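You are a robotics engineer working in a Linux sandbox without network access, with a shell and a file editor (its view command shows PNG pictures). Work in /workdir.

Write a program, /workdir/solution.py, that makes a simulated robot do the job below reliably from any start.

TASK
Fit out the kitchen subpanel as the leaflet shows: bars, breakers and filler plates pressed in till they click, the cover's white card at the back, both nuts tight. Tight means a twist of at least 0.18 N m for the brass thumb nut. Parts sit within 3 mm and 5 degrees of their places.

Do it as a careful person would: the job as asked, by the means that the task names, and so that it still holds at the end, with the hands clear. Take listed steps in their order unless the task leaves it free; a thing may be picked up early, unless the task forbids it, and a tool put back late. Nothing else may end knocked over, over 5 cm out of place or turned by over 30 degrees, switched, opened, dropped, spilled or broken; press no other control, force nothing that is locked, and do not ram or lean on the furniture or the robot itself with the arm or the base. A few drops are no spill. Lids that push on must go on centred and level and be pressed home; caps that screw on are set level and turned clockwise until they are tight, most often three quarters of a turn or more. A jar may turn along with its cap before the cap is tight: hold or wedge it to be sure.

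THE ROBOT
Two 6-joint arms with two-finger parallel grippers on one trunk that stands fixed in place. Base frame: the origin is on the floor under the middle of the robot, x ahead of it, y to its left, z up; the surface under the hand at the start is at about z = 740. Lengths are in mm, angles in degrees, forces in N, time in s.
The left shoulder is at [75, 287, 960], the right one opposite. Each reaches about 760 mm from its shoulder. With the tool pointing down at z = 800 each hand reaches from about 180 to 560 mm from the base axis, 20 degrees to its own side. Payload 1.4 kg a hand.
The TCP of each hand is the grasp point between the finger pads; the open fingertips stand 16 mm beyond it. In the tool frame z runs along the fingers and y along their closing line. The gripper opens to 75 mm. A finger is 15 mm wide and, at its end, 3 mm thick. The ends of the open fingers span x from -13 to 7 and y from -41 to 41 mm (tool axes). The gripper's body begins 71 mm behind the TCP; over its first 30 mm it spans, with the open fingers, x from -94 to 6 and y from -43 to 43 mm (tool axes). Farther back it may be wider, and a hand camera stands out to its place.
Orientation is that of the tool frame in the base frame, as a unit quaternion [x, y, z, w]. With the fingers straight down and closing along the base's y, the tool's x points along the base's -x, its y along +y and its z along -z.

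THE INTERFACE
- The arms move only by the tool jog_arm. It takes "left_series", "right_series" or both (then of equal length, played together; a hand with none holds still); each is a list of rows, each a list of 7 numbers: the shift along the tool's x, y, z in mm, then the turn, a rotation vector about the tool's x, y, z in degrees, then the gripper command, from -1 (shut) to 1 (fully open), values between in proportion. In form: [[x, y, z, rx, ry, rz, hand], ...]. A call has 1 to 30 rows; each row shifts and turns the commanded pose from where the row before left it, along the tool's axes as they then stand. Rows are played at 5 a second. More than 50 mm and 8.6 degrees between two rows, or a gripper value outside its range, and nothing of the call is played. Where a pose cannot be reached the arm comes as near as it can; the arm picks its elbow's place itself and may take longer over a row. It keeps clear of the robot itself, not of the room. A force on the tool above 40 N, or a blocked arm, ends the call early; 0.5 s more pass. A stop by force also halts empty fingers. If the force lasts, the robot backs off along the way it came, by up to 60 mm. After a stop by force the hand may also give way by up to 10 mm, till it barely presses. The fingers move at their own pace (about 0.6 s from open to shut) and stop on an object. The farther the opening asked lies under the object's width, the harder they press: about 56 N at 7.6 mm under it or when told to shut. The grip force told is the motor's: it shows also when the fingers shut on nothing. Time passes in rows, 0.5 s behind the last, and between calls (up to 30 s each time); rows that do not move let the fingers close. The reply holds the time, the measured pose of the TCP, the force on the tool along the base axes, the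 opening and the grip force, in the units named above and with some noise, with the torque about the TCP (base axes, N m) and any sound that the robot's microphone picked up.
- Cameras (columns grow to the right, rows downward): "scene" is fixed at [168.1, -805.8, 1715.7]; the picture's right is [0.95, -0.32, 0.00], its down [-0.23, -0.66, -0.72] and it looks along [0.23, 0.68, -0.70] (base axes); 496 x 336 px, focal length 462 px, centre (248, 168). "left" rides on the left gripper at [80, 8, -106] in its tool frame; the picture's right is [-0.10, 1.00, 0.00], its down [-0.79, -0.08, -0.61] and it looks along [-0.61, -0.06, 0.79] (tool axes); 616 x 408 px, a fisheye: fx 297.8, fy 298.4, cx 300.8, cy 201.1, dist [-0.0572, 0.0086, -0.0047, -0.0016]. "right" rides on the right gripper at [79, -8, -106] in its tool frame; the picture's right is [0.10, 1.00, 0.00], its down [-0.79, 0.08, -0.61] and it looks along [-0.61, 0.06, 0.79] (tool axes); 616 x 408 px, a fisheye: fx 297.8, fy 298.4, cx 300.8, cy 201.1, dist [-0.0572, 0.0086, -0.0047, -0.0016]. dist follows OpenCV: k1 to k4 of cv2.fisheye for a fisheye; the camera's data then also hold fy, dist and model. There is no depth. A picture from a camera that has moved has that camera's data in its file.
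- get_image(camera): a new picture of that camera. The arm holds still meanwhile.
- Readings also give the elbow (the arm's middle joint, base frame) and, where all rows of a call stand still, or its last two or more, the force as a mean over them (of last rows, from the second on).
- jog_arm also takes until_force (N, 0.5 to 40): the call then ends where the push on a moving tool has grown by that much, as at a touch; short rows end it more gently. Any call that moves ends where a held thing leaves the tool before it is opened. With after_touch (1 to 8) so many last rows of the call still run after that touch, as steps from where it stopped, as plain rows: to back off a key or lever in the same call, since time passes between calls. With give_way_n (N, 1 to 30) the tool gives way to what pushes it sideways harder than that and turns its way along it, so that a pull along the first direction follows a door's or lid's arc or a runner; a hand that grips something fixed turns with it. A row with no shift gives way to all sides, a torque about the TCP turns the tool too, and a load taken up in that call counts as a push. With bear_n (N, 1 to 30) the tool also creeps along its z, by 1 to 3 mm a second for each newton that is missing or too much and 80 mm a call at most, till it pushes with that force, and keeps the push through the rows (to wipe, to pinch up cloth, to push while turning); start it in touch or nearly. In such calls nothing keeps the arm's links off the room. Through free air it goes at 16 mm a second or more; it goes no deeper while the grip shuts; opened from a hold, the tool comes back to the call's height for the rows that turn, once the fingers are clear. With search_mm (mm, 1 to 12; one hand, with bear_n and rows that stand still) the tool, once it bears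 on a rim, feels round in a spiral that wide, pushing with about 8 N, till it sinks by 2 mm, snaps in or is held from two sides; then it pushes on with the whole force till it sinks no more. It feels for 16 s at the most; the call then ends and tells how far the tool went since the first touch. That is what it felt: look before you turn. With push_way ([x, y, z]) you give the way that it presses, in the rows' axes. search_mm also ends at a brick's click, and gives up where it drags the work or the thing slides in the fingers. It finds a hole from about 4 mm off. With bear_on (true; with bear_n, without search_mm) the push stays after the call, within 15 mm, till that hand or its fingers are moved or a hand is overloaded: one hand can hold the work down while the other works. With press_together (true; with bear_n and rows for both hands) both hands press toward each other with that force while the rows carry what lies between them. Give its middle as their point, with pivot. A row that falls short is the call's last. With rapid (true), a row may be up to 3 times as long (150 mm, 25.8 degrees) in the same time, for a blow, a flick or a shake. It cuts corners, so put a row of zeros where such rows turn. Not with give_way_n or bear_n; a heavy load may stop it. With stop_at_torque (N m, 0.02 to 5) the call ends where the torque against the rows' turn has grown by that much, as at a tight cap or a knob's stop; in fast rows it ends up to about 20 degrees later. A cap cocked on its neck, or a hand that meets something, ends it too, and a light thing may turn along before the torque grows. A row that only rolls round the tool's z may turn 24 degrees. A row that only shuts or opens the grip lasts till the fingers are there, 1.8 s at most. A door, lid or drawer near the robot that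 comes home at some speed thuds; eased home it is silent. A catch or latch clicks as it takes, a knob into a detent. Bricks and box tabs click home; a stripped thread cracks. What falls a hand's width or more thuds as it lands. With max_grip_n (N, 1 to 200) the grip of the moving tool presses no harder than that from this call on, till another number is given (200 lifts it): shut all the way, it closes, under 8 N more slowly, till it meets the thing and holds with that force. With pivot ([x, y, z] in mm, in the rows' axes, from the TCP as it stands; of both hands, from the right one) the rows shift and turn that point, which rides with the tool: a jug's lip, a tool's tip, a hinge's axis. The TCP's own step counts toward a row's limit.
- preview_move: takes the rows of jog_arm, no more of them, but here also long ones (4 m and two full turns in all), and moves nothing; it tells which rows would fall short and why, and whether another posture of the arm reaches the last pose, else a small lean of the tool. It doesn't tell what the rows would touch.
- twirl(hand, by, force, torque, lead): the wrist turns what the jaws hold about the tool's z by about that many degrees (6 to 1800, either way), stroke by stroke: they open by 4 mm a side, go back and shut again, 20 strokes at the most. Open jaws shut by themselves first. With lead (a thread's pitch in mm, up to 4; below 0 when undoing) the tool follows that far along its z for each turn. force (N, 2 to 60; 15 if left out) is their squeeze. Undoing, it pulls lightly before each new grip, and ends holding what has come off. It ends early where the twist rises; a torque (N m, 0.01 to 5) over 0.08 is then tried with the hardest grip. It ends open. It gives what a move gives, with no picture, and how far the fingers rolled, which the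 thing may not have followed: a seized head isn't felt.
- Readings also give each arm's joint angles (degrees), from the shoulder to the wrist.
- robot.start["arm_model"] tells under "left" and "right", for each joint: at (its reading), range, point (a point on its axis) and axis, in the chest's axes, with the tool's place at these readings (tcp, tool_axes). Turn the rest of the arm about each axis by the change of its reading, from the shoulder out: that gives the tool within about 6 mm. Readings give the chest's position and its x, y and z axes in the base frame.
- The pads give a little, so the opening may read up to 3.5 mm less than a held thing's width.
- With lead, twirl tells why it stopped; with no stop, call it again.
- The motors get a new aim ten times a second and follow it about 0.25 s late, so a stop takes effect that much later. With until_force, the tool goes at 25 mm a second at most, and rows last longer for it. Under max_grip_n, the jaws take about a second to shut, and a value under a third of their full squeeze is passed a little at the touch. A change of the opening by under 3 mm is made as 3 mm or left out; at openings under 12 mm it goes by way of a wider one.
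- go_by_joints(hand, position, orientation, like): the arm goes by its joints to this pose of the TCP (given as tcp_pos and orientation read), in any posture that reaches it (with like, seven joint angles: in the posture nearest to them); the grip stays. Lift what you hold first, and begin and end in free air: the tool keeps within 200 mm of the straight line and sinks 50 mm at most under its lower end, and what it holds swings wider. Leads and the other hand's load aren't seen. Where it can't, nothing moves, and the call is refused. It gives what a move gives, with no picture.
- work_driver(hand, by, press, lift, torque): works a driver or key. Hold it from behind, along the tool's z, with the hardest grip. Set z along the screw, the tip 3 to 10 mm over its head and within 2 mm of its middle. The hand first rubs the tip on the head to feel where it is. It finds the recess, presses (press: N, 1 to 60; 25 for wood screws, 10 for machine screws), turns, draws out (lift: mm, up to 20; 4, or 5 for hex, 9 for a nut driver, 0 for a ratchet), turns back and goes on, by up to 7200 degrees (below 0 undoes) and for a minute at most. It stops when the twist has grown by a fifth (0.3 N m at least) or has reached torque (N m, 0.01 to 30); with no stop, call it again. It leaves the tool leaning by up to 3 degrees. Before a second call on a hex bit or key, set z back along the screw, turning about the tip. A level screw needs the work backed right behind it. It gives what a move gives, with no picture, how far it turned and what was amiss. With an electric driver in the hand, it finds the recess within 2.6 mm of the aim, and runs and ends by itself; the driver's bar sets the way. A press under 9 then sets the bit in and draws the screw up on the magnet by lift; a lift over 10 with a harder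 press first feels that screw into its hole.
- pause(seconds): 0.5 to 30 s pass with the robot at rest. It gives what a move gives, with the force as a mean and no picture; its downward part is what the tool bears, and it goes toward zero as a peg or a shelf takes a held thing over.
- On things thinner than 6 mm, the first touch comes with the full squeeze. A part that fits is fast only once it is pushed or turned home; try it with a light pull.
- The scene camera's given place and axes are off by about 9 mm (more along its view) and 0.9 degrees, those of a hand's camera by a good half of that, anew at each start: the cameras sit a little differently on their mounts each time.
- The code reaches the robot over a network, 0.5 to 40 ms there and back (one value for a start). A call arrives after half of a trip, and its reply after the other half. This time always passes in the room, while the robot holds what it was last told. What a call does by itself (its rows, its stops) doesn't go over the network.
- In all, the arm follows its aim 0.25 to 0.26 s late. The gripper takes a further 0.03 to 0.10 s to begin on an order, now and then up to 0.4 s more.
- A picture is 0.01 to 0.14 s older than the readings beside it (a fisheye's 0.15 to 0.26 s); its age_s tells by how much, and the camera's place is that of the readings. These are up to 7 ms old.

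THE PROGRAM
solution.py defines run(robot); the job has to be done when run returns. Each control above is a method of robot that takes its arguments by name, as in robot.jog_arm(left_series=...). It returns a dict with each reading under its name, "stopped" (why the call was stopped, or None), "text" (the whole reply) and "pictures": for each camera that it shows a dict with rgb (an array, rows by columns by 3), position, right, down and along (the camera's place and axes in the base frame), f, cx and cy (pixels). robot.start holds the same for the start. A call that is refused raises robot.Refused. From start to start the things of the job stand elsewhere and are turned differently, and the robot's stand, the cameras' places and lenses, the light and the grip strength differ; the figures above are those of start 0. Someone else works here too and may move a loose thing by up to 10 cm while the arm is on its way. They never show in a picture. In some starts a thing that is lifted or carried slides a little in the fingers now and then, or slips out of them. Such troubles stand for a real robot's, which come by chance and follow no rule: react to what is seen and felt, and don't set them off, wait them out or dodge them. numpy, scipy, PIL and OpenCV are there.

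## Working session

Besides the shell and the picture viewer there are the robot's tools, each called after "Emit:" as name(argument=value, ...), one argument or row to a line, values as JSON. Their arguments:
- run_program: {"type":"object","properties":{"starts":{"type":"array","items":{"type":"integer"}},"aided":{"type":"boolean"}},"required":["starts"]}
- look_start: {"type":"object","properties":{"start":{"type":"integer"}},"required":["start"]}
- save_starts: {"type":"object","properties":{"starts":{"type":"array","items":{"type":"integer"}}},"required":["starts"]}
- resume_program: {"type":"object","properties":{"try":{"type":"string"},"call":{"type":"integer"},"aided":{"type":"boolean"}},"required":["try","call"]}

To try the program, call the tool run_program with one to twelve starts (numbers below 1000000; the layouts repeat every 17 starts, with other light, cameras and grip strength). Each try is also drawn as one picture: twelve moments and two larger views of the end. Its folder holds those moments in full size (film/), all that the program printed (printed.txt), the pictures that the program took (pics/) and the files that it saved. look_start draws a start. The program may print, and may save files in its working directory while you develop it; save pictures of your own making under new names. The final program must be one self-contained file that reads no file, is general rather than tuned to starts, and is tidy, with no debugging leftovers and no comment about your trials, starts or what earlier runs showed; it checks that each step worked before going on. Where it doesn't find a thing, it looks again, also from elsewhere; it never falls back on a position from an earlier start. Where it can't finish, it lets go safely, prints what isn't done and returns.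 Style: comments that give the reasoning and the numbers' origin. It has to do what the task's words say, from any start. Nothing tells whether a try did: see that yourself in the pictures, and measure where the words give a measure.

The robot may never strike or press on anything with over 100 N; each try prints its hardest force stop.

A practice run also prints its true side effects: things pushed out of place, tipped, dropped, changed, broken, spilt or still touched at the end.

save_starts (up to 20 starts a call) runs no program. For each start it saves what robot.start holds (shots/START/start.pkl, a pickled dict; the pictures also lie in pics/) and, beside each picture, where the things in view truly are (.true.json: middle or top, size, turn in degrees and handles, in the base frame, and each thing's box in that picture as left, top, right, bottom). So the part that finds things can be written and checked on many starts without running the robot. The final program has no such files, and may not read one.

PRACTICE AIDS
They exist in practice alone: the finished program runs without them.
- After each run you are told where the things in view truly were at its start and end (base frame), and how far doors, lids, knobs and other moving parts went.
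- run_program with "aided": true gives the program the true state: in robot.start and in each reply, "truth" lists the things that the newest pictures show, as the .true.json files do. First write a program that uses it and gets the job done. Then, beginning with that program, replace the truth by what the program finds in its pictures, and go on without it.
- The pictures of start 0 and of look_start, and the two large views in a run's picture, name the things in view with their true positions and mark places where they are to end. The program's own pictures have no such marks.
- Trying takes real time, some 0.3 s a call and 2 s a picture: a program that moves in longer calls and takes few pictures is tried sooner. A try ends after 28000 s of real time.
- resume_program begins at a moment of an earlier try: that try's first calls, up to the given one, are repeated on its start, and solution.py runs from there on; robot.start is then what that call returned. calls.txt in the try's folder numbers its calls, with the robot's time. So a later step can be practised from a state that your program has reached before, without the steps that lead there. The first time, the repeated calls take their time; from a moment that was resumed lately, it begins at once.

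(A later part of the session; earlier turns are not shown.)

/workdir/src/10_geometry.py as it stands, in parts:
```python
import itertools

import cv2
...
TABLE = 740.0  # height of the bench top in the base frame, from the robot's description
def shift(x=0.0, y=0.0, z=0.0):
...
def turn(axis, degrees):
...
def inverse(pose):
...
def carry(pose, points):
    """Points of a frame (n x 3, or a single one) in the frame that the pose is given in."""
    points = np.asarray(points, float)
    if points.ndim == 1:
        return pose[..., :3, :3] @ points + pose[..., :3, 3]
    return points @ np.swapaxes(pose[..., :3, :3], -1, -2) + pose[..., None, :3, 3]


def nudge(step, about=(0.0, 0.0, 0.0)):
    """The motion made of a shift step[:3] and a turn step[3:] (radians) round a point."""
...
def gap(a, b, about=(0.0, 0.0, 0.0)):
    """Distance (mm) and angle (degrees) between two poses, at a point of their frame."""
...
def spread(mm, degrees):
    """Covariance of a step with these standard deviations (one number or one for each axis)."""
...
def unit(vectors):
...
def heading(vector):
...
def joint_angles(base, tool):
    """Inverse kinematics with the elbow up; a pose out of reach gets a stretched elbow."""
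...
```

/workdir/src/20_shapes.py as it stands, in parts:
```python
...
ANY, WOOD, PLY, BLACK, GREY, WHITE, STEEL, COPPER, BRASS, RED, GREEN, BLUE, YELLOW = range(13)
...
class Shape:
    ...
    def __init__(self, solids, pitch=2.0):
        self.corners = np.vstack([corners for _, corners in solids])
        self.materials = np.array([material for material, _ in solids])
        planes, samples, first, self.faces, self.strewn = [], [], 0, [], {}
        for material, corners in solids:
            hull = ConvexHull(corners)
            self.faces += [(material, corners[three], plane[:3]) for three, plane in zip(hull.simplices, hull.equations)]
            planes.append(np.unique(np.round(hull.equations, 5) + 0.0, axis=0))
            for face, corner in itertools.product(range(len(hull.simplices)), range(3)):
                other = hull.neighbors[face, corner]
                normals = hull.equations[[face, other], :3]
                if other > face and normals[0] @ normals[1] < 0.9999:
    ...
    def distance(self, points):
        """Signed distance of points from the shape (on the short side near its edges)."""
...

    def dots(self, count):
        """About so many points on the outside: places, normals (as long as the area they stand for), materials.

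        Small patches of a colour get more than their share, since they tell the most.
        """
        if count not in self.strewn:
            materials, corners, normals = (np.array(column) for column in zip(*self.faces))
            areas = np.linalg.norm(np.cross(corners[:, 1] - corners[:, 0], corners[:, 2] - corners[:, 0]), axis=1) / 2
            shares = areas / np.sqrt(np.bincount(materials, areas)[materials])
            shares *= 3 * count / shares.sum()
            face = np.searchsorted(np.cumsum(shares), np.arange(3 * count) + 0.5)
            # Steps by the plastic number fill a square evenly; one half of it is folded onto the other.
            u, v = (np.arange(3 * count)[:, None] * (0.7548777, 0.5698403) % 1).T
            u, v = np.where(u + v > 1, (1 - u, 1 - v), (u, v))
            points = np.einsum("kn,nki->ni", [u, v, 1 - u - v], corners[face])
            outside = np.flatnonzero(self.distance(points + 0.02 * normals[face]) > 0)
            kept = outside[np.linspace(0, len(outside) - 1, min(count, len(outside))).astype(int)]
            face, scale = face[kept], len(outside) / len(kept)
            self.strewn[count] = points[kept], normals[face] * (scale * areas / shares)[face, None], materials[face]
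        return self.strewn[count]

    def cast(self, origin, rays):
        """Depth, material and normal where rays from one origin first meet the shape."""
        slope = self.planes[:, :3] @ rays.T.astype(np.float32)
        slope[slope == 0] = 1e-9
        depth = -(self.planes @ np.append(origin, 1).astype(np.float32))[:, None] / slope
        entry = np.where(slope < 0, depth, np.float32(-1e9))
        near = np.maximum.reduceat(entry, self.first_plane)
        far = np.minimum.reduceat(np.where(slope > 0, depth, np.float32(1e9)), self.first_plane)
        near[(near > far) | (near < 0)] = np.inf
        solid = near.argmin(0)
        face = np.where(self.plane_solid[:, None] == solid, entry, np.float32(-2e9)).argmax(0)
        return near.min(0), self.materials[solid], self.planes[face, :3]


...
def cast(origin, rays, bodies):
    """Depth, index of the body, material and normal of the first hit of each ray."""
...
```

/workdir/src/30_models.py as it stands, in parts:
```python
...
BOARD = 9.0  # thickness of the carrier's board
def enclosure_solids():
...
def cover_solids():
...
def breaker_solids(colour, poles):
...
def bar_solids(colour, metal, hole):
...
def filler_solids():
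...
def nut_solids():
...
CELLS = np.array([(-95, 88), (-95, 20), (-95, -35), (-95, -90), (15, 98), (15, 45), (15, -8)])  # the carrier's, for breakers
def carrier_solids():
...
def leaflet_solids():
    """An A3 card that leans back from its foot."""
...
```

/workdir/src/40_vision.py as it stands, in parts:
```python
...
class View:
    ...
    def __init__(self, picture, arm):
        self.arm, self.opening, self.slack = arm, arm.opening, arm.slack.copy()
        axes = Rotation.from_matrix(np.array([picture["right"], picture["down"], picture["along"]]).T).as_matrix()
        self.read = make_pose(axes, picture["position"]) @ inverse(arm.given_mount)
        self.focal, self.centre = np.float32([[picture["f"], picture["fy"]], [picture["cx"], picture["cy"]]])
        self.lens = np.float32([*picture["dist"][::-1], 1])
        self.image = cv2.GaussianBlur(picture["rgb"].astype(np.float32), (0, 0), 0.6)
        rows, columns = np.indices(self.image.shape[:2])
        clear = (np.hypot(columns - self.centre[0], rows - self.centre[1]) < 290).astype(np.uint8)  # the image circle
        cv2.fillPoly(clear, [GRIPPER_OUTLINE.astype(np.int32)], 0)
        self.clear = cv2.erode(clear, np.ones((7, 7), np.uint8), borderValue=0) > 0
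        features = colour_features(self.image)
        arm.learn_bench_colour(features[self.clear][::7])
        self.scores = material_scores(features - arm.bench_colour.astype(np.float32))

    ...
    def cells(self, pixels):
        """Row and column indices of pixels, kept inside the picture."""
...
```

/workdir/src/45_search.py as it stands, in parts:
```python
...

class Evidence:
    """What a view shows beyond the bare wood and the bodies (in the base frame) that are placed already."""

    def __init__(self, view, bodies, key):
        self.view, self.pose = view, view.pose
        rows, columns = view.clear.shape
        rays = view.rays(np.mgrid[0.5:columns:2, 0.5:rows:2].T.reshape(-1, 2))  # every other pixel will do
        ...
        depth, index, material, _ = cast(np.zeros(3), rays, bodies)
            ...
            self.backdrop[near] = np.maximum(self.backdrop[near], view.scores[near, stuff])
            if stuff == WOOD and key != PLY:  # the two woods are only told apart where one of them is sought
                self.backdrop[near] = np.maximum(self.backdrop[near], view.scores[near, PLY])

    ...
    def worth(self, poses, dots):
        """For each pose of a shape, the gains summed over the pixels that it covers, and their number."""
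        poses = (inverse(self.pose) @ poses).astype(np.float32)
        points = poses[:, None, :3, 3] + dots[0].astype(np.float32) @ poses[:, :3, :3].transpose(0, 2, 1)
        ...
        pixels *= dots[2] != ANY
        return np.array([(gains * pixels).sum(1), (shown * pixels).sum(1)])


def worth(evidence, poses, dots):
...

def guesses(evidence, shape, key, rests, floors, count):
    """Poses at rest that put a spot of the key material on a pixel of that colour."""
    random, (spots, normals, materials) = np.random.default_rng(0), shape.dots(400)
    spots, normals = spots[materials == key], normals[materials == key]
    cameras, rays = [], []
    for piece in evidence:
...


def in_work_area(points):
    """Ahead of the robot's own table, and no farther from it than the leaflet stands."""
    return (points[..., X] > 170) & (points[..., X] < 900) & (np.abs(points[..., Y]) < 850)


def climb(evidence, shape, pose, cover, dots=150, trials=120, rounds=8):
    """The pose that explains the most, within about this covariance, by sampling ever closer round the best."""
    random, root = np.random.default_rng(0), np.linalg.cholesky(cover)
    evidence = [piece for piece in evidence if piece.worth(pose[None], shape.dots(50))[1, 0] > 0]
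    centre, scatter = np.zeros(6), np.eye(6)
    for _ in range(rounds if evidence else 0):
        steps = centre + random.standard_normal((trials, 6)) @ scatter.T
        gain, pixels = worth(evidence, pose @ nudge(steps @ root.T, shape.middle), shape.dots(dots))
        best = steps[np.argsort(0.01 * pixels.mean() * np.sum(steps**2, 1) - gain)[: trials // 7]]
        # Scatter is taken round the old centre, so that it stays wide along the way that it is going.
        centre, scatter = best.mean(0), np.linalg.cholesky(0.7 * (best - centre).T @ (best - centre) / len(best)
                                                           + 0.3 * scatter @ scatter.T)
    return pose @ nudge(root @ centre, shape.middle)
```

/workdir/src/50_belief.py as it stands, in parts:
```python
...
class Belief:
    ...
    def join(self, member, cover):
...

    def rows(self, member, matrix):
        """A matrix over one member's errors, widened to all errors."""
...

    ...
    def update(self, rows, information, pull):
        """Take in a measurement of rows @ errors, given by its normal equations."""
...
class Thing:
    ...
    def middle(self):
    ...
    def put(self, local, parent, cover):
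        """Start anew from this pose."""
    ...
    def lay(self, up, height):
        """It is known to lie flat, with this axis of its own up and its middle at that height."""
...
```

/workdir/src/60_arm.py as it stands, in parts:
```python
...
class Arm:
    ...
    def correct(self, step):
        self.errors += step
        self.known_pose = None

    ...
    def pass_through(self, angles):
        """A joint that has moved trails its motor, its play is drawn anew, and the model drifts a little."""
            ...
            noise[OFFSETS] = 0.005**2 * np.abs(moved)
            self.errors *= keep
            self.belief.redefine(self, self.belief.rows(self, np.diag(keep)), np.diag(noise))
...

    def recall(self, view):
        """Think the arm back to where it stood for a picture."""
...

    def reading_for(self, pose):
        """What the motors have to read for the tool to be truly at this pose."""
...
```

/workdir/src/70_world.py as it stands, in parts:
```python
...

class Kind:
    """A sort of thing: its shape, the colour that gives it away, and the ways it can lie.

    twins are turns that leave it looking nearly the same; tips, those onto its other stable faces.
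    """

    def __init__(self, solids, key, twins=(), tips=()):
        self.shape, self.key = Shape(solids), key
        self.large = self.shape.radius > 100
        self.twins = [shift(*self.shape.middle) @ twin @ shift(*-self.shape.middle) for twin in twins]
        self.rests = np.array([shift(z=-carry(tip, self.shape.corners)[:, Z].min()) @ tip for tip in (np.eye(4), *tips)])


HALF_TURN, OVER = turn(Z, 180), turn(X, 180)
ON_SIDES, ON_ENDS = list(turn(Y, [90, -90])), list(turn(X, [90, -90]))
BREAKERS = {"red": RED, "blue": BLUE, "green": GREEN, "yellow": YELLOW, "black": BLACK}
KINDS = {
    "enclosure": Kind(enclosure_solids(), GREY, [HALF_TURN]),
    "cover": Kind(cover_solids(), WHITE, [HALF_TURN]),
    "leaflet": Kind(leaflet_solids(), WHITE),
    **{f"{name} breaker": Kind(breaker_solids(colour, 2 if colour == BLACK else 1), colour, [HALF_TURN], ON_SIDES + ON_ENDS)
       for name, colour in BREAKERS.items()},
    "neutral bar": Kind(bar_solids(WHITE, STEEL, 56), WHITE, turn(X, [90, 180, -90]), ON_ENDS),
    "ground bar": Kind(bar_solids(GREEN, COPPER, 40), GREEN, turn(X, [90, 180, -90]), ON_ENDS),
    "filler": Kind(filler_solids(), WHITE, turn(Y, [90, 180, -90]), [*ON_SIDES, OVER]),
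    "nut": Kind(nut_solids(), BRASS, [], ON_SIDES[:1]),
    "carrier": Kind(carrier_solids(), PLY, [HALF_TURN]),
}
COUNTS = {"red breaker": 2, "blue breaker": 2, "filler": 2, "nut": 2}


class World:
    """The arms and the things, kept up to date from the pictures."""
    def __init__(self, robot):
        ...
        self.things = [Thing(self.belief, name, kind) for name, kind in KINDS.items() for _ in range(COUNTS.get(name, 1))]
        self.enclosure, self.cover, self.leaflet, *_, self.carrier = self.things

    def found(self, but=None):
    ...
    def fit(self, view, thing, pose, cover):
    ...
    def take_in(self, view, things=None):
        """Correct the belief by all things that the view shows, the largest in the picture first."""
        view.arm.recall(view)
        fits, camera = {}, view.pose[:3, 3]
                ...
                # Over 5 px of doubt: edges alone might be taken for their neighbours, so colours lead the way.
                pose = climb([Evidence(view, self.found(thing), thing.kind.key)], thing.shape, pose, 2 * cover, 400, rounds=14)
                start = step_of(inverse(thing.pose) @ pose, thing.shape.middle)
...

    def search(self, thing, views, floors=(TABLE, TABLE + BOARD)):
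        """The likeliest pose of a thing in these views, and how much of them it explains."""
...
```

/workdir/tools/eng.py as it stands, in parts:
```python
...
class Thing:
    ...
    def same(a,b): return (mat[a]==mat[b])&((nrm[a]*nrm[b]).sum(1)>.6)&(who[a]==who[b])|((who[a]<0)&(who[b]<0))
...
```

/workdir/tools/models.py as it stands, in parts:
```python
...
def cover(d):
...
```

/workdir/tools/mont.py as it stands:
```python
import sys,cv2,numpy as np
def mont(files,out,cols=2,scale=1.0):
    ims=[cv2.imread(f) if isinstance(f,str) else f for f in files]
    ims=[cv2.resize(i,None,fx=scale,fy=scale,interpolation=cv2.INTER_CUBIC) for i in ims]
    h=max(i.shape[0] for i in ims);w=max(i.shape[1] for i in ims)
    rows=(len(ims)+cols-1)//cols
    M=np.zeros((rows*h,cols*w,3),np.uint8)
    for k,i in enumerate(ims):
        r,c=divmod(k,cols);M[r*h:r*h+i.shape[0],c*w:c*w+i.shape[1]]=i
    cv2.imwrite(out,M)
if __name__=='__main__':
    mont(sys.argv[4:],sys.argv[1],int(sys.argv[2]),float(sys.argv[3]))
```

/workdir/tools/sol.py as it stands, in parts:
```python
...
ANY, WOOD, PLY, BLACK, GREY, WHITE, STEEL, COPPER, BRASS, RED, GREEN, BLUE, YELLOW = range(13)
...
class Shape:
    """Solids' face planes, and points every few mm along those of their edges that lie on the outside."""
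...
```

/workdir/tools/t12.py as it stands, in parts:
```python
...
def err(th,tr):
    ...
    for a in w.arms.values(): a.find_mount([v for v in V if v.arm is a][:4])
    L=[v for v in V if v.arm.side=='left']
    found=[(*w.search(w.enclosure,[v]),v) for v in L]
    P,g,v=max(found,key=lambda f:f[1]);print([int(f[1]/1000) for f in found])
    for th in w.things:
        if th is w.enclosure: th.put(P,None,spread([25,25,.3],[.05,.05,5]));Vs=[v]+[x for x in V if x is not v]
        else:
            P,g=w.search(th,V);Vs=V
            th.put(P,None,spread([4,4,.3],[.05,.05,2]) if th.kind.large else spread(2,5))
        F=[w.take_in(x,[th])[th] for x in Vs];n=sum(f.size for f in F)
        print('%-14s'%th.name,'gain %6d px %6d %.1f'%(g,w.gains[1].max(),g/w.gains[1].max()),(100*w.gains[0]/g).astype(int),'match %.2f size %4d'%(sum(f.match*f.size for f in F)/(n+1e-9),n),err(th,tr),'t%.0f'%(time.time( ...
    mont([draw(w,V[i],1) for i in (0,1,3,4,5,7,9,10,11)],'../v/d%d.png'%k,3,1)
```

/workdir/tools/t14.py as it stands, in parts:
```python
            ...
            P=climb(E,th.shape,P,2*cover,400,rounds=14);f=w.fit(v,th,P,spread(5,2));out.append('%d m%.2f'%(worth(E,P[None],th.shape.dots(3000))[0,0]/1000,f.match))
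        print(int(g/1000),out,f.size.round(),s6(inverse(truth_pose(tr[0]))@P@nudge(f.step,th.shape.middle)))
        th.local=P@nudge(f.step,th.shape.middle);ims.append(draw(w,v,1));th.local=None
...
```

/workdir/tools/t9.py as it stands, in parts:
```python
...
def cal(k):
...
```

View /workdir/v/a.png

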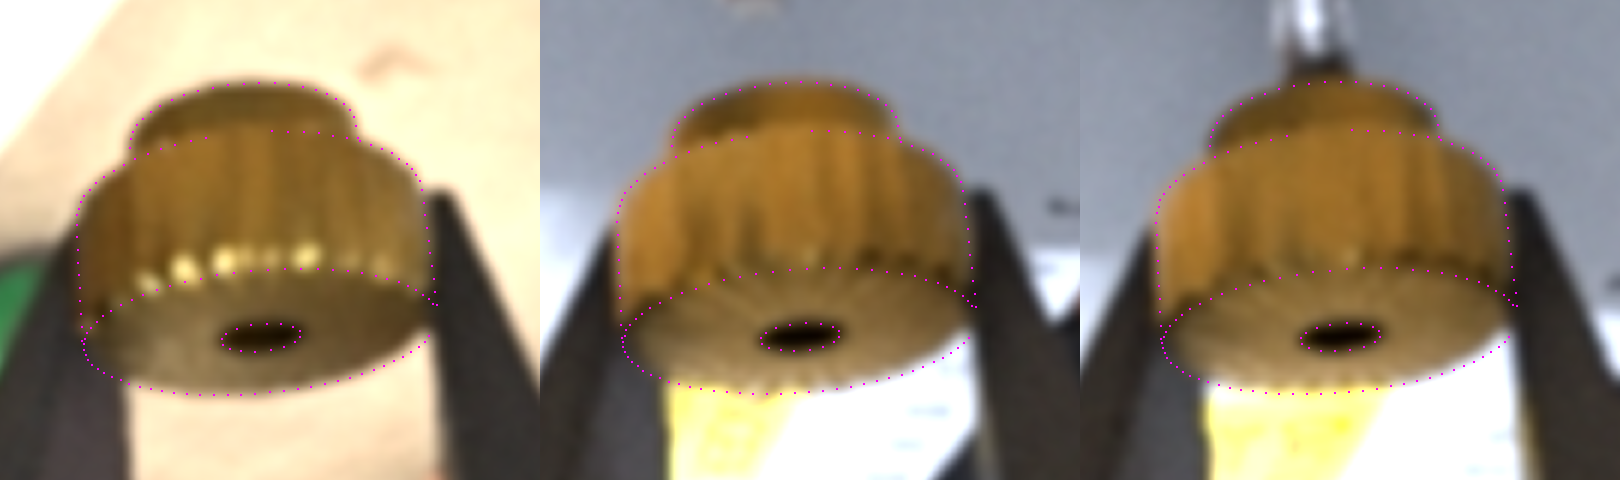

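```bash
cd /workdir; python - <<'E'
p='/workdir/src/20_shapes.py';s=open(p).read()
a=s.index('    def dots(self');b=s.index('    def cast(self')
s=s[:a]+s[b:]
s=s.replace("planes, samples, first, self.faces, self.strewn = [], [], 0, [], {}","planes, samples, first, self.faces = [], [], 0, []")
open(p,'w').write(s)
p='/workdir/src/10_geometry.py';s=open(p).read()
s=s.replace("import itertools\n","import copy\nimport functools\nimport itertools\n")
open(p,'w').write(s)
p='/workdir/src/45_search.py';s=open(p).read()
s=s.replace('''class Evidence:''','''@functools.cache
class Dots:
    """About so many points on a shape's outside. Small patches of a colour tell the most, so they get more."""

    WAYS = carry(turn(Z, 137.5 * np.arange(200)) @ turn(Y, np.degrees(np.arccos(np.linspace(1, -1, 200)))), (0, 0, 1))

    def __init__(self, shape, count):
        materials, corners, normals = (np.array(column) for column in zip(*shape.faces))
        areas = np.linalg.norm(np.cross(corners[:, 1] - corners[:, 0], corners[:, 2] - corners[:, 0]), axis=1) / 2
        shares = areas / np.sqrt(np.bincount(materials, areas)[materials])
        shares *= 3 * count / shares.sum()
        face = np.searchsorted(np.cumsum(shares), np.arange(3 * count) + 0.5)
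        # Steps by the plastic number fill a square evenly; one half of it is folded onto the other.
        u, v = (np.arange(3 * count)[:, None] * (0.7548777, 0.5698403) % 1).T
        u, v = np.where(u + v > 1, (1 - u, 1 - v), (u, v))
        points = np.einsum("kn,nki->ni", [u, v, 1 - u - v], corners[face])
        outside = np.flatnonzero((shape.distance(points + 0.02 * normals[face]) > 0) & (materials[face] != ANY))
        kept = outside[np.linspace(0, len(outside) - 1, min(count, len(outside))).astype(int)]
        face, self.middle = face[kept], shape.middle
        self.points, self.normals, self.materials = np.float32(points[kept]), np.float32(normals[face]), materials[face]
        self.areas = np.float32((areas / shares)[face] * len(outside) / len(kept))
        self.open = np.ones((len(self.WAYS), len(kept)), np.float32)  # for a camera 350 mm away in each of the ways
        for row, camera in zip(self.open, shape.middle + 350 * self.WAYS):
            front = np.sum((camera - self.points) * self.normals, 1) > 0
            rays = self.points[front] - camera
            row[front] = shape.cast(camera, unit(rays))[0] > np.linalg.norm(rays, axis=1) - 0.5

    def unhidden(self, cameras):
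        """How far each dot is clear of the shape's other parts, for cameras at these places in its frame."""
        weights = np.exp(np.float32(80 * (unit(cameras - self.middle) @ self.WAYS.T - 1)).clip(-30))
        return weights @ self.open / weights.sum(1, keepdims=True)


class Evidence:''')
a=s.index('        poses = (inverse(self.pose) @ poses).astype');b=s.index('        return np.array([(gains * pixels)')
s=s[:a]+'''        poses = np.float32(inverse(self.pose) @ poses)
        points = carry(poses, dots.points)
        cameras = inverse(poses)[:, :3, 3]
        facing = np.maximum(cameras @ dots.normals.T - np.sum(dots.points * dots.normals, 1), 0)
        pixels = facing * dots.areas * dots.unhidden(cameras) * self.view.focal[0] ** 2 / np.linalg.norm(points, axis=-1) ** 3
        gains, shown = self.gains(points, dots.materials)
'''+s[b:]
s=s.replace('''    random, (spots, normals, materials) = np.random.default_rng(0), shape.dots(400)
    spots, normals = spots[materials == key], normals[materials == key]''','''    random, dots = np.random.default_rng(0), Dots(shape, 400)
    spots, normals = dots.points[dots.materials == key], dots.normals[dots.materials == key]''')
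s=s.replace("shape.dots(50)","Dots(shape, 60)").replace("shape.dots(dots)","Dots(shape, dots)")
open(p,'w').write(s)
p='/workdir/src/10_geometry.py';s=open(p).read()
s=s.replace("    points = np.asarray(points, float)\n","    points = np.asarray(points)\n")
open(p,'w').write(s)
import re
for p in ('/workdir/src/70_world.py','/workdir/tools/t14.py'):
    s=open(p).read();s=re.sub(r"((?:th\.)?shape)\.dots\((\d+)\)",lambda m:"Dots(%s, %d)"%(m[1],min(int(m[2]),1500)),s).replace('f.size.round()','int(f.size)');open(p,'w').write(s)
E
cd tools; python t14.py 4 6 12
```

```text
== layout 4 [471.0, 130.0, 775.0] 8.0
119 ['119 m0.54', '119 m0.51', '120 m0.54'] 266 [ 15.8 -31.2   4.9  -2.5   3.4  -2.3]
108 ['112 m0.55', '107 m0.50', '107 m0.55'] 249 [ 10.5 -34.9  -0.5  -2.9   3.7  -1.9]
94 ['107 m0.76', '106 m0.72', '109 m0.64'] 152 [  9.  -26.6   7.7 -10.2  -4.6  -3.2]
90 ['89 m0.65', '85 m0.54', '79 m0.52'] 235 [ 11.9 -17.6   4.1  -1.6  -0.1  -4. ]
100 ['101 m0.52', '100 m0.53', '102 m0.53'] 167 [  0.7 -22.5   2.3  -2.8  -6.3  -0.7]
61 ['69 m0.10', '65 m0.08', '51 m0.08'] 132 [-148.7  177.1  210.9   16.3   29.   130.7]
46 ['49 m0.70', '49 m0.68', '48 m0.68'] 247 [ 3.3 14.2 -8.9  2.  -4.  -2. ]
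== layout 6 [366.0, 122.0, 775.0] -85.0
170 ['168 m0.51', '168 m0.49', '168 m0.45'] 284 [ -4.9   0.4  -5.6 -10.6   1.6  -0.3]
186 ['183 m0.63', '182 m0.64', '181 m0.63'] 208 [-7.1 -1.6 -2.4 -3.   1.3 -0.2]
177 ['177 m0.72', '177 m0.71', '176 m0.71'] 219 [-2.  -4.3 -1.3 -1.6  0.1 -0.9]
130 ['131 m0.75', '129 m0.75', '129 m0.74'] 178 [-0.6 -7.  -2.7 -1.2  0.2 -0.3]
86 ['82 m0.42', '81 m0.41', '83 m0.42'] 189 [ -5.5  -3.9  -2.1   1.   -2.6 180. ]
-7 ['6 m0.14', '-13 m0.16', '-27 m0.16'] 125 [-476.    67.3  248.1   14.8   39.4 -136.1]
4 ['5 m0.18', '7 m0.15', '17 m0.16'] 255 [-334.   124.6  -43.6   -7.9  -14.5  -83.8]
== layout 12 [459.0, 303.0, 775.0] 95.0
130 ['138 m0.69', '138 m0.69', '137 m0.69'] 257 [ 3.5 -7.  -5.9 -0.1 -1.3 -0.1]
97 ['136 m0.13', '138 m0.09', '143 m0.14'] 170 [-310.9  403.   164.9   14.    17.1   -0.5]
47 ['22 m0.04', '23 m0.05', '23 m0.04'] 229 [-169.7  310.2   24.4    2.2   -4.9   56.4]
133 ['140 m0.67', '139 m0.67', '139 m0.66'] 297 [ 2.8 -5.  -5.4 -0.2 -1.4  0.3]
167 ['166 m0.75', '166 m0.75', '166 m0.75'] 230 [-1.7 -5.  -3.2 -0.9 -0.5 -0.1]
86 ['88 m0.78', '87 m0.75', '87 m0.75'] 220 [  7.9   4.9 -23.8  -3.3  -1.2  -1.1]
98 ['115 m0.72', '114 m0.72', '114 m0.72'] 241 [  9.1  -0.9 -15.9   0.5  -1.9  -0.1]
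```

```bash
cd /workdir; python - <<'E'
p='/workdir/src/45_search.py';s=open(p).read()
s=s.replace("def __init__(self, view, bodies, key):","def __init__(self, view, bodies):")
s=s.replace('''            if stuff == WOOD and key != PLY:  # the two woods are only told apart where one of them is sought
''','''            if stuff == WOOD:
''')
a=s.index('def guesses(');
s=s[:a]+'''def in_work_area(points):
    """Ahead of the robot's own table, and no farther from it than the leaflet stands."""
    return (points[..., X] > 170) & (points[..., X] < 900) & (np.abs(points[..., Y]) < 850)


def guesses(evidence, kind, floors, count=3000):
    """Poses at rest on one of these floors that put a spot of the kind's key colour on a pixel of that colour."""
    random, dots = np.random.default_rng(0), Dots(kind.shape, 400)
    spots, normals = dots.points[dots.materials == kind.key], dots.normals[dots.materials == kind.key]
    cameras, rays = [], []
    for piece in evidence:
        score = piece.view.scores[..., kind.key]
        likely = (score > -1) & (score > piece.backdrop + 1) & (piece.depth > 0)
        if not kind.large:  # a small thing has known ground round it, unlike a patch of the floor
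            likely &= cv2.blur(np.float32((piece.backdrop > -2) & (piece.depth > 0)), (61, 61)) > 0.4
        rows, columns = np.nonzero(likely)
        rays.append(piece.view.rays(np.c_[columns, rows]) @ piece.pose[:3, :3].T)
        cameras.append(np.tile(piece.pose[:3, 3], (len(rows), 1)))
    cameras, rays = np.vstack(cameras), np.vstack(rays)
    usable = np.flatnonzero((rays[:, Z] < -0.2) & in_work_area(cameras + rays * (TABLE + 20 - cameras[:, Z:]) / rays[:, Z:]))
    if not len(usable):
        return np.zeros((0, 4, 4))
    pixel, spot, rest = (random.choice(among, 20 * count) for among in (usable, len(spots), len(kind.rests)))
    cameras, rays, poses = cameras[pixel], rays[pixel], turn(Z, random.uniform(0, 360, 20 * count)) @ kind.rests[rest]
    spots, normals = (np.einsum("nij,nj->ni", poses[:, :3, :3], values[spot]) for values in (spots, normals))
    heights = spots[:, Z] + poses[:, Z, 3] + random.choice(floors, 20 * count)
    points = cameras + rays * ((heights - cameras[:, Z]) / rays[:, Z])[:, None]
    poses[:, :3, 3] = points - spots
    # The spot has to face the camera, and the other views should show its colour at that point too.
    agree = sum(piece.gains(carry(inverse(piece.pose), points), kind.key)[0] for piece in evidence)
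    agree = np.where((np.sum(normals * rays, 1) < 0) & in_work_area(points), agree, -np.inf)
    return poses[np.argsort(-agree * random.uniform(0.3, 1, len(agree)))[:count]]


def climb(evidence, shape, pose, cover, dots=400, trials=100, rounds=7):
    """The pose that explains the most, within about this covariance, by sampling ever closer round the best."""
    random, root = np.random.default_rng(0), np.linalg.cholesky(cover)
    evidence = [piece for piece in evidence if piece.worth(pose[None], Dots(shape, 60))[1, 0] > 0]
    centre, scatter = np.zeros(6), np.eye(6)
    for _ in range(rounds if evidence else 0):
        steps = centre + random.standard_normal((trials, 6)) @ scatter.T
        gain, pixels = worth(evidence, pose @ nudge(steps @ root.T, shape.middle), Dots(shape, dots))
        best = steps[np.argsort(0.01 * pixels.mean() * np.sum(steps**2, 1) - gain)[: trials // 7]] - centre
        # Scatter is taken round the old centre, so that it stays wide along the way that it is going.
        centre, scatter = centre + best.mean(0), np.linalg.cholesky(0.8 * best.T @ best / len(best) + 0.2 * scatter @ scatter.T)
    return pose @ nudge(root @ centre, shape.middle)


def ranked(evidence, shape, poses, dots):
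    """The poses and their gains, the best first."""
    gains = worth(evidence, np.array(poses), Dots(shape, dots))[0]
    return np.array(poses)[np.argsort(-gains)], -np.sort(-gains)


def places(evidence, kind, floors):
    """Up to six poses well apart, the likeliest first."""
    poses, picked = guesses(evidence, kind, floors), []
    if len(poses):
        poses = ranked(evidence, kind.shape, poses, 60)[0]
    while len(poses) and len(picked) < 6:
        picked.append(climb(evidence, kind.shape, poses[0], kind.slack, 400 if kind.large else 60))
        middles = carry(poses, kind.shape.middle)
        poses = poses[np.linalg.norm(middles - middles[0], axis=1) > 0.6 * kind.shape.radius]
    return ranked(evidence, kind.shape, picked, 1500)[0] if picked else []


def variants(evidence, kind, pose):
    """Those ways for a thing to lie at about this place that its colours don't rule out."""
    shape, poses = kind.shape, [pose]
    for rest in kind.rests:
        turned = turn(Z, np.arange(0, 360, 7.5)) @ rest
        turned[:, :3, 3] += carry(pose, shape.middle) - carry(turned, shape.middle)
        turned[:, Z, 3] = (turned[:, Z, 3] + rest[Z, 3] + max(TABLE, carry(pose, shape.corners)[:, Z].min())) / 2
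        best = ranked(evidence, shape, turned, 400)[0][0]
        poses += [best, nudge(np.array([0, 0, 0, 0, 0, np.pi]), carry(best, shape.middle)) @ best]
    poses, gains = ranked(evidence, shape, poses, 400)
    poses = [climb(evidence, shape, pose, kind.slack / 2, trials=70, rounds=5) for pose in poses[gains >= gains[0] - abs(gains[0]) / 3]]
    poses, gains = ranked(evidence, shape, poses, 1500)
    kept = []
    for pose, gain in zip(poses, gains):
        if gain >= gains[0] - abs(gains[0]) / 7 and not any(kind.alike(pose, other) for other, _ in kept):
            kept.append((pose, gain))
    return kept[:5]


'''
open(p,'w').write(s)
p='/workdir/src/50_belief.py';s=open(p).read()
s=s.replace('''    def rows(self, member, matrix):''','''    def snapshot(self):
        return self.cover.copy(), [dict(vars(member)) for member in self.members]

    def restore(self, snapshot):
        self.cover = snapshot[0].copy()
        for member, state in zip(self.members, snapshot[1]):
            vars(member).update(state)

    def rows(self, member, matrix):''')
open(p,'w').write(s)
p='/workdir/src/60_arm.py';s=open(p).read()
s=s.replace("        self.errors += step\n","        self.errors = self.errors + step\n").replace("self.errors *= keep","self.errors = self.errors * keep")
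a=s.index('    def recall(');b=s.index('    def reading_for')
s=s[:a]+'''    def recall(self, read, slack):
        """Think the arm back to an earlier reading, or forward to the present one."""
        if gap(self.read, read)[0] > 0.5:
            self.pass_through(joint_angles(self.base, read))
            self.read, self.slack = read, slack

'''+s[b:]
open(p,'w').write(s)
p='/workdir/src/70_world.py';s=open(p).read()
a=s.index('class Kind');b=s.index('COUNTS =')
s=s[:a]+'''class Kind:
    """A sort of thing: its shape, the colour that gives it away, the turns onto its other stable faces,
    and the turns round its z that leave it the same."""

    def __init__(self, solids, key, tips=(), sameness=(0,)):
        self.shape, self.key, self.sameness = Shape(solids), key, turn(Z, sameness)
        self.rests = np.array([shift(z=-carry(tip, self.shape.corners)[:, Z].min()) @ tip for tip in (np.eye(4), *tips)])
        self.large = self.shape.radius > 100
        # Large things lie flat on the bench; small ones may lean on the carrier or on each other.
        self.slack = spread([20, 20, 0.5], [0.1, 0.1, 8]) if self.large else spread(4, 9)

    def alike(self, a, b):
        return any(np.less(gap(a @ same, b, self.shape.middle), (6, 15)).all() for same in self.sameness)


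BREAKERS = {"red": RED, "blue": BLUE, "green": GREEN, "yellow": YELLOW, "black": BLACK}
KINDS = {
    "enclosure": Kind(enclosure_solids(), GREY),
    "cover": Kind(cover_solids(), WHITE),
    "leaflet": Kind(leaflet_solids(), WHITE),
    **{f"{name} breaker": Kind(breaker_solids(colour, 2 if colour == BLACK else 1), colour,
                               [*turn(Y, [90, -90]), *turn(X, [90, -90])]) for name, colour in BREAKERS.items()},
    "carrier": Kind(carrier_solids(), PLY),
    "neutral bar": Kind(bar_solids(WHITE, STEEL, 56), WHITE, turn(X, [90]), (0, 180)),
    "ground bar": Kind(bar_solids(GREEN, COPPER, 40), GREEN, turn(X, [90]), (0, 180)),
    "filler": Kind(filler_solids(), WHITE, turn(Y, [90, 180]), (0, 180)),
    "nut": Kind(nut_solids(), BRASS, turn(Y, [53, 90, 180]), np.arange(0, 360, 15)),  # at 53 it rests on collar and head
}
'''+s[b:]
s=s.replace("self.enclosure, self.cover, self.leaflet, *_, self.carrier = self.things","self.enclosure, self.cover, self.carrier = (self.named(name)[0] for name in (\"enclosure\", \"cover\", \"carrier\"))\n\n    def named(self, name):\n        return [thing for thing in self.things if thing.name.endswith(name)]")
s=s.replace("view.arm.recall(view)","view.arm.recall(view.read, view.slack)").replace("self.found(thing), thing.kind.key)], thing.shape, pose, 2 * cover, 400, rounds=14)","self.found(thing))], thing.shape, pose, 2 * cover, 1500, rounds=12)")
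a=s.index('    def search(')
s=s[:a]+'''    def trial(self, thing, pose, views, wide):
        """Suppose a thing to be at a pose and take in the views: how well its edges match, and the belief after that."""
        before, present = self.belief.snapshot(), [(arm, arm.read, arm.slack) for arm in self.arms.values()]
        thing.put(pose, None, wide)
        fits = [self.take_in(view, [thing])[thing] for view in views]
        for arm, read, slack in present:
            arm.recall(read, slack)
        after = self.belief.snapshot()
        self.belief.restore(before)
        size = sum(fit.size for fit in fits)
        return Trial(sum(fit.match * fit.size for fit in fits) / (size + 20), size, after)

    def choose(self, thing, options, views, wide):
        """Adopt the pose whose edges match best, with some regard for its colours' gain, if it matches well enough."""
        trials = [self.trial(thing, pose, views, wide) for pose, _ in options]
        most = max(gain for _, gain in options)
        merits = [trial.match + gain / most + 0.04 * (pose[Z, Z] > 0.95) for trial, (pose, gain) in zip(trials, options)]
        best = trials[np.argmax(merits)]
        self.dbg.append(' '.join('%d/%d/%d/%d'%(100*t.match,t.size,100*g/most,np.degrees(np.arccos(P[2,2].clip(-1,1)))) for t,(P,g) in zip(trials,options)))
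        if most <= 0 or best.match < GOOD_MATCH:
            return False
        self.belief.restore(best.belief)
        return True

    def locate(self, thing, views, floors=(TABLE, TABLE + BOARD)):
        """Find a thing anywhere in these views."""
        kind, evidence = thing.kind, [Evidence(view, self.found(thing)) for view in views]
        for place in places(evidence, kind, floors[:1] if kind.large else floors):
            pixels = [piece.worth(place[None], Dots(kind.shape, 60))[1, 0] for piece in evidence]
            best = [k for k in np.argsort(pixels)[::-1][:7] if pixels[k] > 0]
            if best and self.choose(thing, variants([evidence[k] for k in best], kind, place), [views[k] for k in best], kind.slack / 4):
                return True
        return False

    def locate_first(self, views):
        """Find the enclosure while the cameras may still be 5 degrees off, so that no two views agree on its place."""
        thing, options = self.enclosure, []
        for view in views:
            evidence = [Evidence(view, [])]
            options += [(*variants(evidence, thing.kind, place)[0], view) for place in places(evidence, thing.kind, [TABLE])[:1]]
        trials = [self.trial(thing, pose, sorted(views, key=lambda other: np.abs(other.angles - view.angles).sum()
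                                                 + 999 * (other.arm is not view.arm)), 2 * thing.kind.slack)
                  for pose, _, view in sorted(options, key=lambda option: -option[1])[:3]]
        best = max(trials, key=lambda trial: trial.match)
        self.dbg.append(' '.join('%d/%d'%(100*t.match,t.size) for t in trials))
        self.belief.restore(best.belief)
        return best.match > GOOD_MATCH

    def locate_carrier(self, views):
        """The carrier is hardly told from the bench by colour, but the breakers that stand on it mark its cells."""
        standing = [thing.pose for thing in self.named("breaker") if thing.local is not None and thing.pose[Z, Z] > 0.97]
        options = []
        for pose, cell, way in itertools.product(standing, CELLS, (90, -90)):
            pose = shift(*pose[:2, 3], TABLE) @ turn(Z, heading(pose[:3, X]) + way) @ shift(*-cell)
            apart = np.linalg.norm(carry(inverse(pose), np.array(standing)[:, :3, 3])[:, None, :2] - CELLS, axis=2)
            options.append((pose, 20 + np.exp(-((apart.min(1) / 8) ** 2)).sum()))
        options.sort(key=lambda option: -option[1])
        options = [(pose, gain) for k, (pose, gain) in enumerate(options)
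                   if gain > options[0][1] - 1.2 and all(gap(pose, other)[0] > 15 for other, _ in options[:k])]
        return bool(options) and self.choose(self.carrier, options[:8], views, spread([5, 5, 0.3], [0.05, 0.05, 1.5]))


'''
s=s.replace('class World:','GOOD_MATCH = 0.45  # true poses match 0.6 to 0.8 of their edges, chance ones under 0.4\nTrial = collections.namedtuple("Trial", "match size belief")\n\n\nclass World:')
open(p,'w').write(s)
p='/workdir/src/10_geometry.py';s=open(p).read()
s=s.replace("import copy\n","import collections\n")
open(p,'w').write(s)
p='/workdir/src/40_vision.py';s=open(p).read()
s=s.replace('''        self.focal, self.centre =''','''        self.angles = joint_angles(arm.base, self.read)
        self.focal, self.centre =''')
open(p,'w').write(s)
p='/workdir/tools/t12.py';s=open(p).read()
a=s.index("    L=[v for");b=s.index("    mont(")
s=s[:a]+'''    for th in w.things:
        w.dbg=[]
        ok=w.locate_first(V) if th is w.enclosure else w.locate_carrier(V) if th is w.carrier else w.locate(th,V)
        if ok and th.pose[2,2]>.997 and not th.kind.large and 0: th.lay((0,0,1),TABLE+BOARD+th.shape.middle[2])
        print('%-14s'%th.name,'|'.join(w.dbg),'#',err(th,tr) if ok else 'MISSING','t%.0f'%(time.time()-t0),flush=True)
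    pickle.dump([(t.name,t.local) for t in w.things],open('../v/det%d.pkl'%k,'wb'))
'''+s[b:]
open(p,'w').write(s)
E
cd tools;  (python t12.py 4 > ../v/d1.txt 2>&1 &  python t12.py 14 > ../v/d2.txt 2>&1; wait); cat ../v/d1.txt ../v/d2.txt
```

```text
== layout 4
enclosure      44/2744 45/2615 63/2648 # [-16.7   5.1   0.5] yaw 8/8 tilt 0/0 t20
cover          75/2804/100/0 # [-18.    5.4  -0. ] yaw 11/11 tilt 0/0 t30
leaflet        91/794/100/0 #  t38
red breaker    72/944/100/89 67/944/95/97 # [-14.2   2.7  -1. ] yaw 90/89 tilt 98/98 t46
red breaker    63/1108/100/2 60/1050/94/2 # [-14.8  -0.8   1.6] yaw -91/-91 tilt 1/0 t52
blue breaker   64/1210/100/2 60/1180/95/4 # [-15.9  -0.1   1.4] yaw -91/-91 tilt 0/0 t58
blue breaker   65/1101/100/2 62/1032/96/0 # [-15.6  -1.6   2. ] yaw -91/-91 tilt 1/0 t63
green breaker  64/1284/100/2 61/1196/92/4 # [-14.5  -0.1   0.2] yaw -90/-91 tilt 1/0 t68
yellow breaker 65/1103/100/3 62/1014/93/5 # [-15.1  -0.8   1.1] yaw -91/-91 tilt 1/0 t74
black breaker  36/1341/100/76 26/1271/99/118 25/1164/93/79 28/1339/93/76 22/1240/89/82|26/1229/100/116 30/1077/99/101 34/1367/98/19 32/1298/94/9 27/1240/92/89|70/1244/100/118 70/1250/99/102 63/1204/98/99 # [-17.2   1.2   0.5] yaw -180/179 tilt 104/104 t92
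carrier        63/1980/100/0 35/1781/98/0 32/1821/95/0 23/1964/95/0 # [-16.9   1.9   0.8] yaw -0/-91 tilt 0/0 t98
neutral bar    74/748/100/2 58/624/97/79 # [-16.2   2.9   0.8] yaw -90/-91 tilt 1/0 t105
ground bar     56/523/100/89 # [-12.5   1.7  -2.5] yaw -114/-115 tilt 84/78 t111
filler         68/469/100/5 67/506/98/171 54/477/93/90 59/337/92/91 # [-11.6  -0.4  -1.6] yaw -92/-91 tilt 7/0 t117
filler         75/395/99/6 72/430/96/173 60/441/92/93 60/452/89/88 # [-10.9   0.3  -2.1] yaw -91/-91 tilt 6/0 t124
nut            69/243/100/5 60/225/97/90 61/245/97/174 60/252/96/47 61/228/96/53 # [-12.5   0.1  -1.3] yaw -80/-91 tilt 1/0 t133
nut            68/188/100/5 60/166/98/51 60/183/98/174 62/209/97/90 67/186/96/30 # [-15.8   2.3  -0.1] yaw 35/71 tilt 2/0 t141
== layout 14
enclosure      68/2541 68/2520 65/2633 # [ 4.7 -1.5  0.6] yaw 178/178 tilt 0/0 t21
cover          80/2041/100/0 # [ 6.8 -2.3 -0.1] yaw 8/8 tilt 0/0 t28
leaflet        92/1121/100/0 #  t36
red breaker    77/1163/100/2 74/1070/97/3 # [ 5.4 -2.7 -0.2] yaw -113/-112 tilt 0/0 t42
red breaker    74/1225/100/0 68/1183/94/3 # [ 5.6 -3.7 -0.6] yaw -90/-90 tilt 0/0 t49
blue breaker   78/1233/100/75 69/1139/96/80 # [ 5.6 -2.3 -0.8] yaw -180/180 tilt 80/79 t55
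blue breaker   74/1193/99/1 69/1168/95/4 # [ 6.  -2.8 -0.5] yaw -90/-90 tilt 0/0 t60
green breaker  67/1077/100/3 64/995/93/4 # [ 7.3 -1.9 -0.5] yaw -90/-90 tilt 1/0 t65
yellow breaker 65/1028/100/6 69/1093/99/1 # [ 7.5 -2.1 -0.8] yaw -90/-90 tilt 0/0 t70
black breaker  35/966/100/87 38/938/99/90 37/963/98/108 36/1102/92/14 32/968/92/99|42/1129/100/103 40/1114/98/102 33/1221/89/23 32/1342/87/18|31/1184/100/81 30/1065/98/90 36/999/96/73 31/990/93/88 28/953/92/86|42/1117/100/100 28/1207/90/98|57/1089/99/94 33/1064/94/83 29/1247/93/44 29/1087/92/92 34/1308/90/21 # [ 5.3 -0.7  0.6] yaw -62/119 tilt 81/80 t96
carrier        67/2191/99/0 26/1927/99/0 32/2125/99/0 30/1998/99/0 # [ 5.3 -1.2  0.5] yaw 0/-90 tilt 0/0 t105
neutral bar    21/505/99/95|18/528/100/95|66/371/100/89 # [ 8.4 -1.7 -0.9] yaw -89/-89 tilt 97/90 t114
ground bar     76/823/100/91 # [ 7.1 -2.1 -0.1] yaw 114/114 tilt 86/90 t119
filler         75/514/100/4 55/549/99/94 68/569/98/174 59/562/97/87 # [ 5.9 -2.3  1. ] yaw -90/-90 tilt 0/0 t126
filler         73/466/100/7 61/570/98/85 62/496/98/94 69/543/97/173 # [11.  -1.5 -2.4] yaw -90/-90 tilt 7/0 t134
nut            73/276/100/8 64/239/98/52 65/288/97/173 65/283/96/91 63/280/96/92 # [ 6.1 -3.1  0.5] yaw 12/-90 tilt 1/0 t142
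nut            75/238/100/3 64/210/99/50 67/264/98/89 68/228/98/171 63/231/96/94 # [ 7.6 -0.6 -1.1] yaw -58/40 tilt 3/0 t145
```

```bash
cd /workdir; cat > tools/t15.py <<'E'
exec(open('t9.py').read().split("if __name__")[0])
from mont import mont
w,V=cal(14);ims=[]
for t in w.things:
    if t.name in('black breaker','neutral bar'): t.local=None
for i in (1,3,8,9):
    e=Evidence(V[i],w.found());ims.append(V[i].image[...,::-1].clip(0,255).astype(np.uint8))
    for m in (BLACK,WHITE):
        g=(V[i].scores[...,m]-e.backdrop)*(e.depth>0);ims.append(np.dstack([(-g*42).clip(0,255),g*0,(g*42).clip(0,255)]).astype(np.uint8))
mont(ims,'../v/a.png',3,1)
E
cd tools; python t15.py
```

```text
(no output)
```

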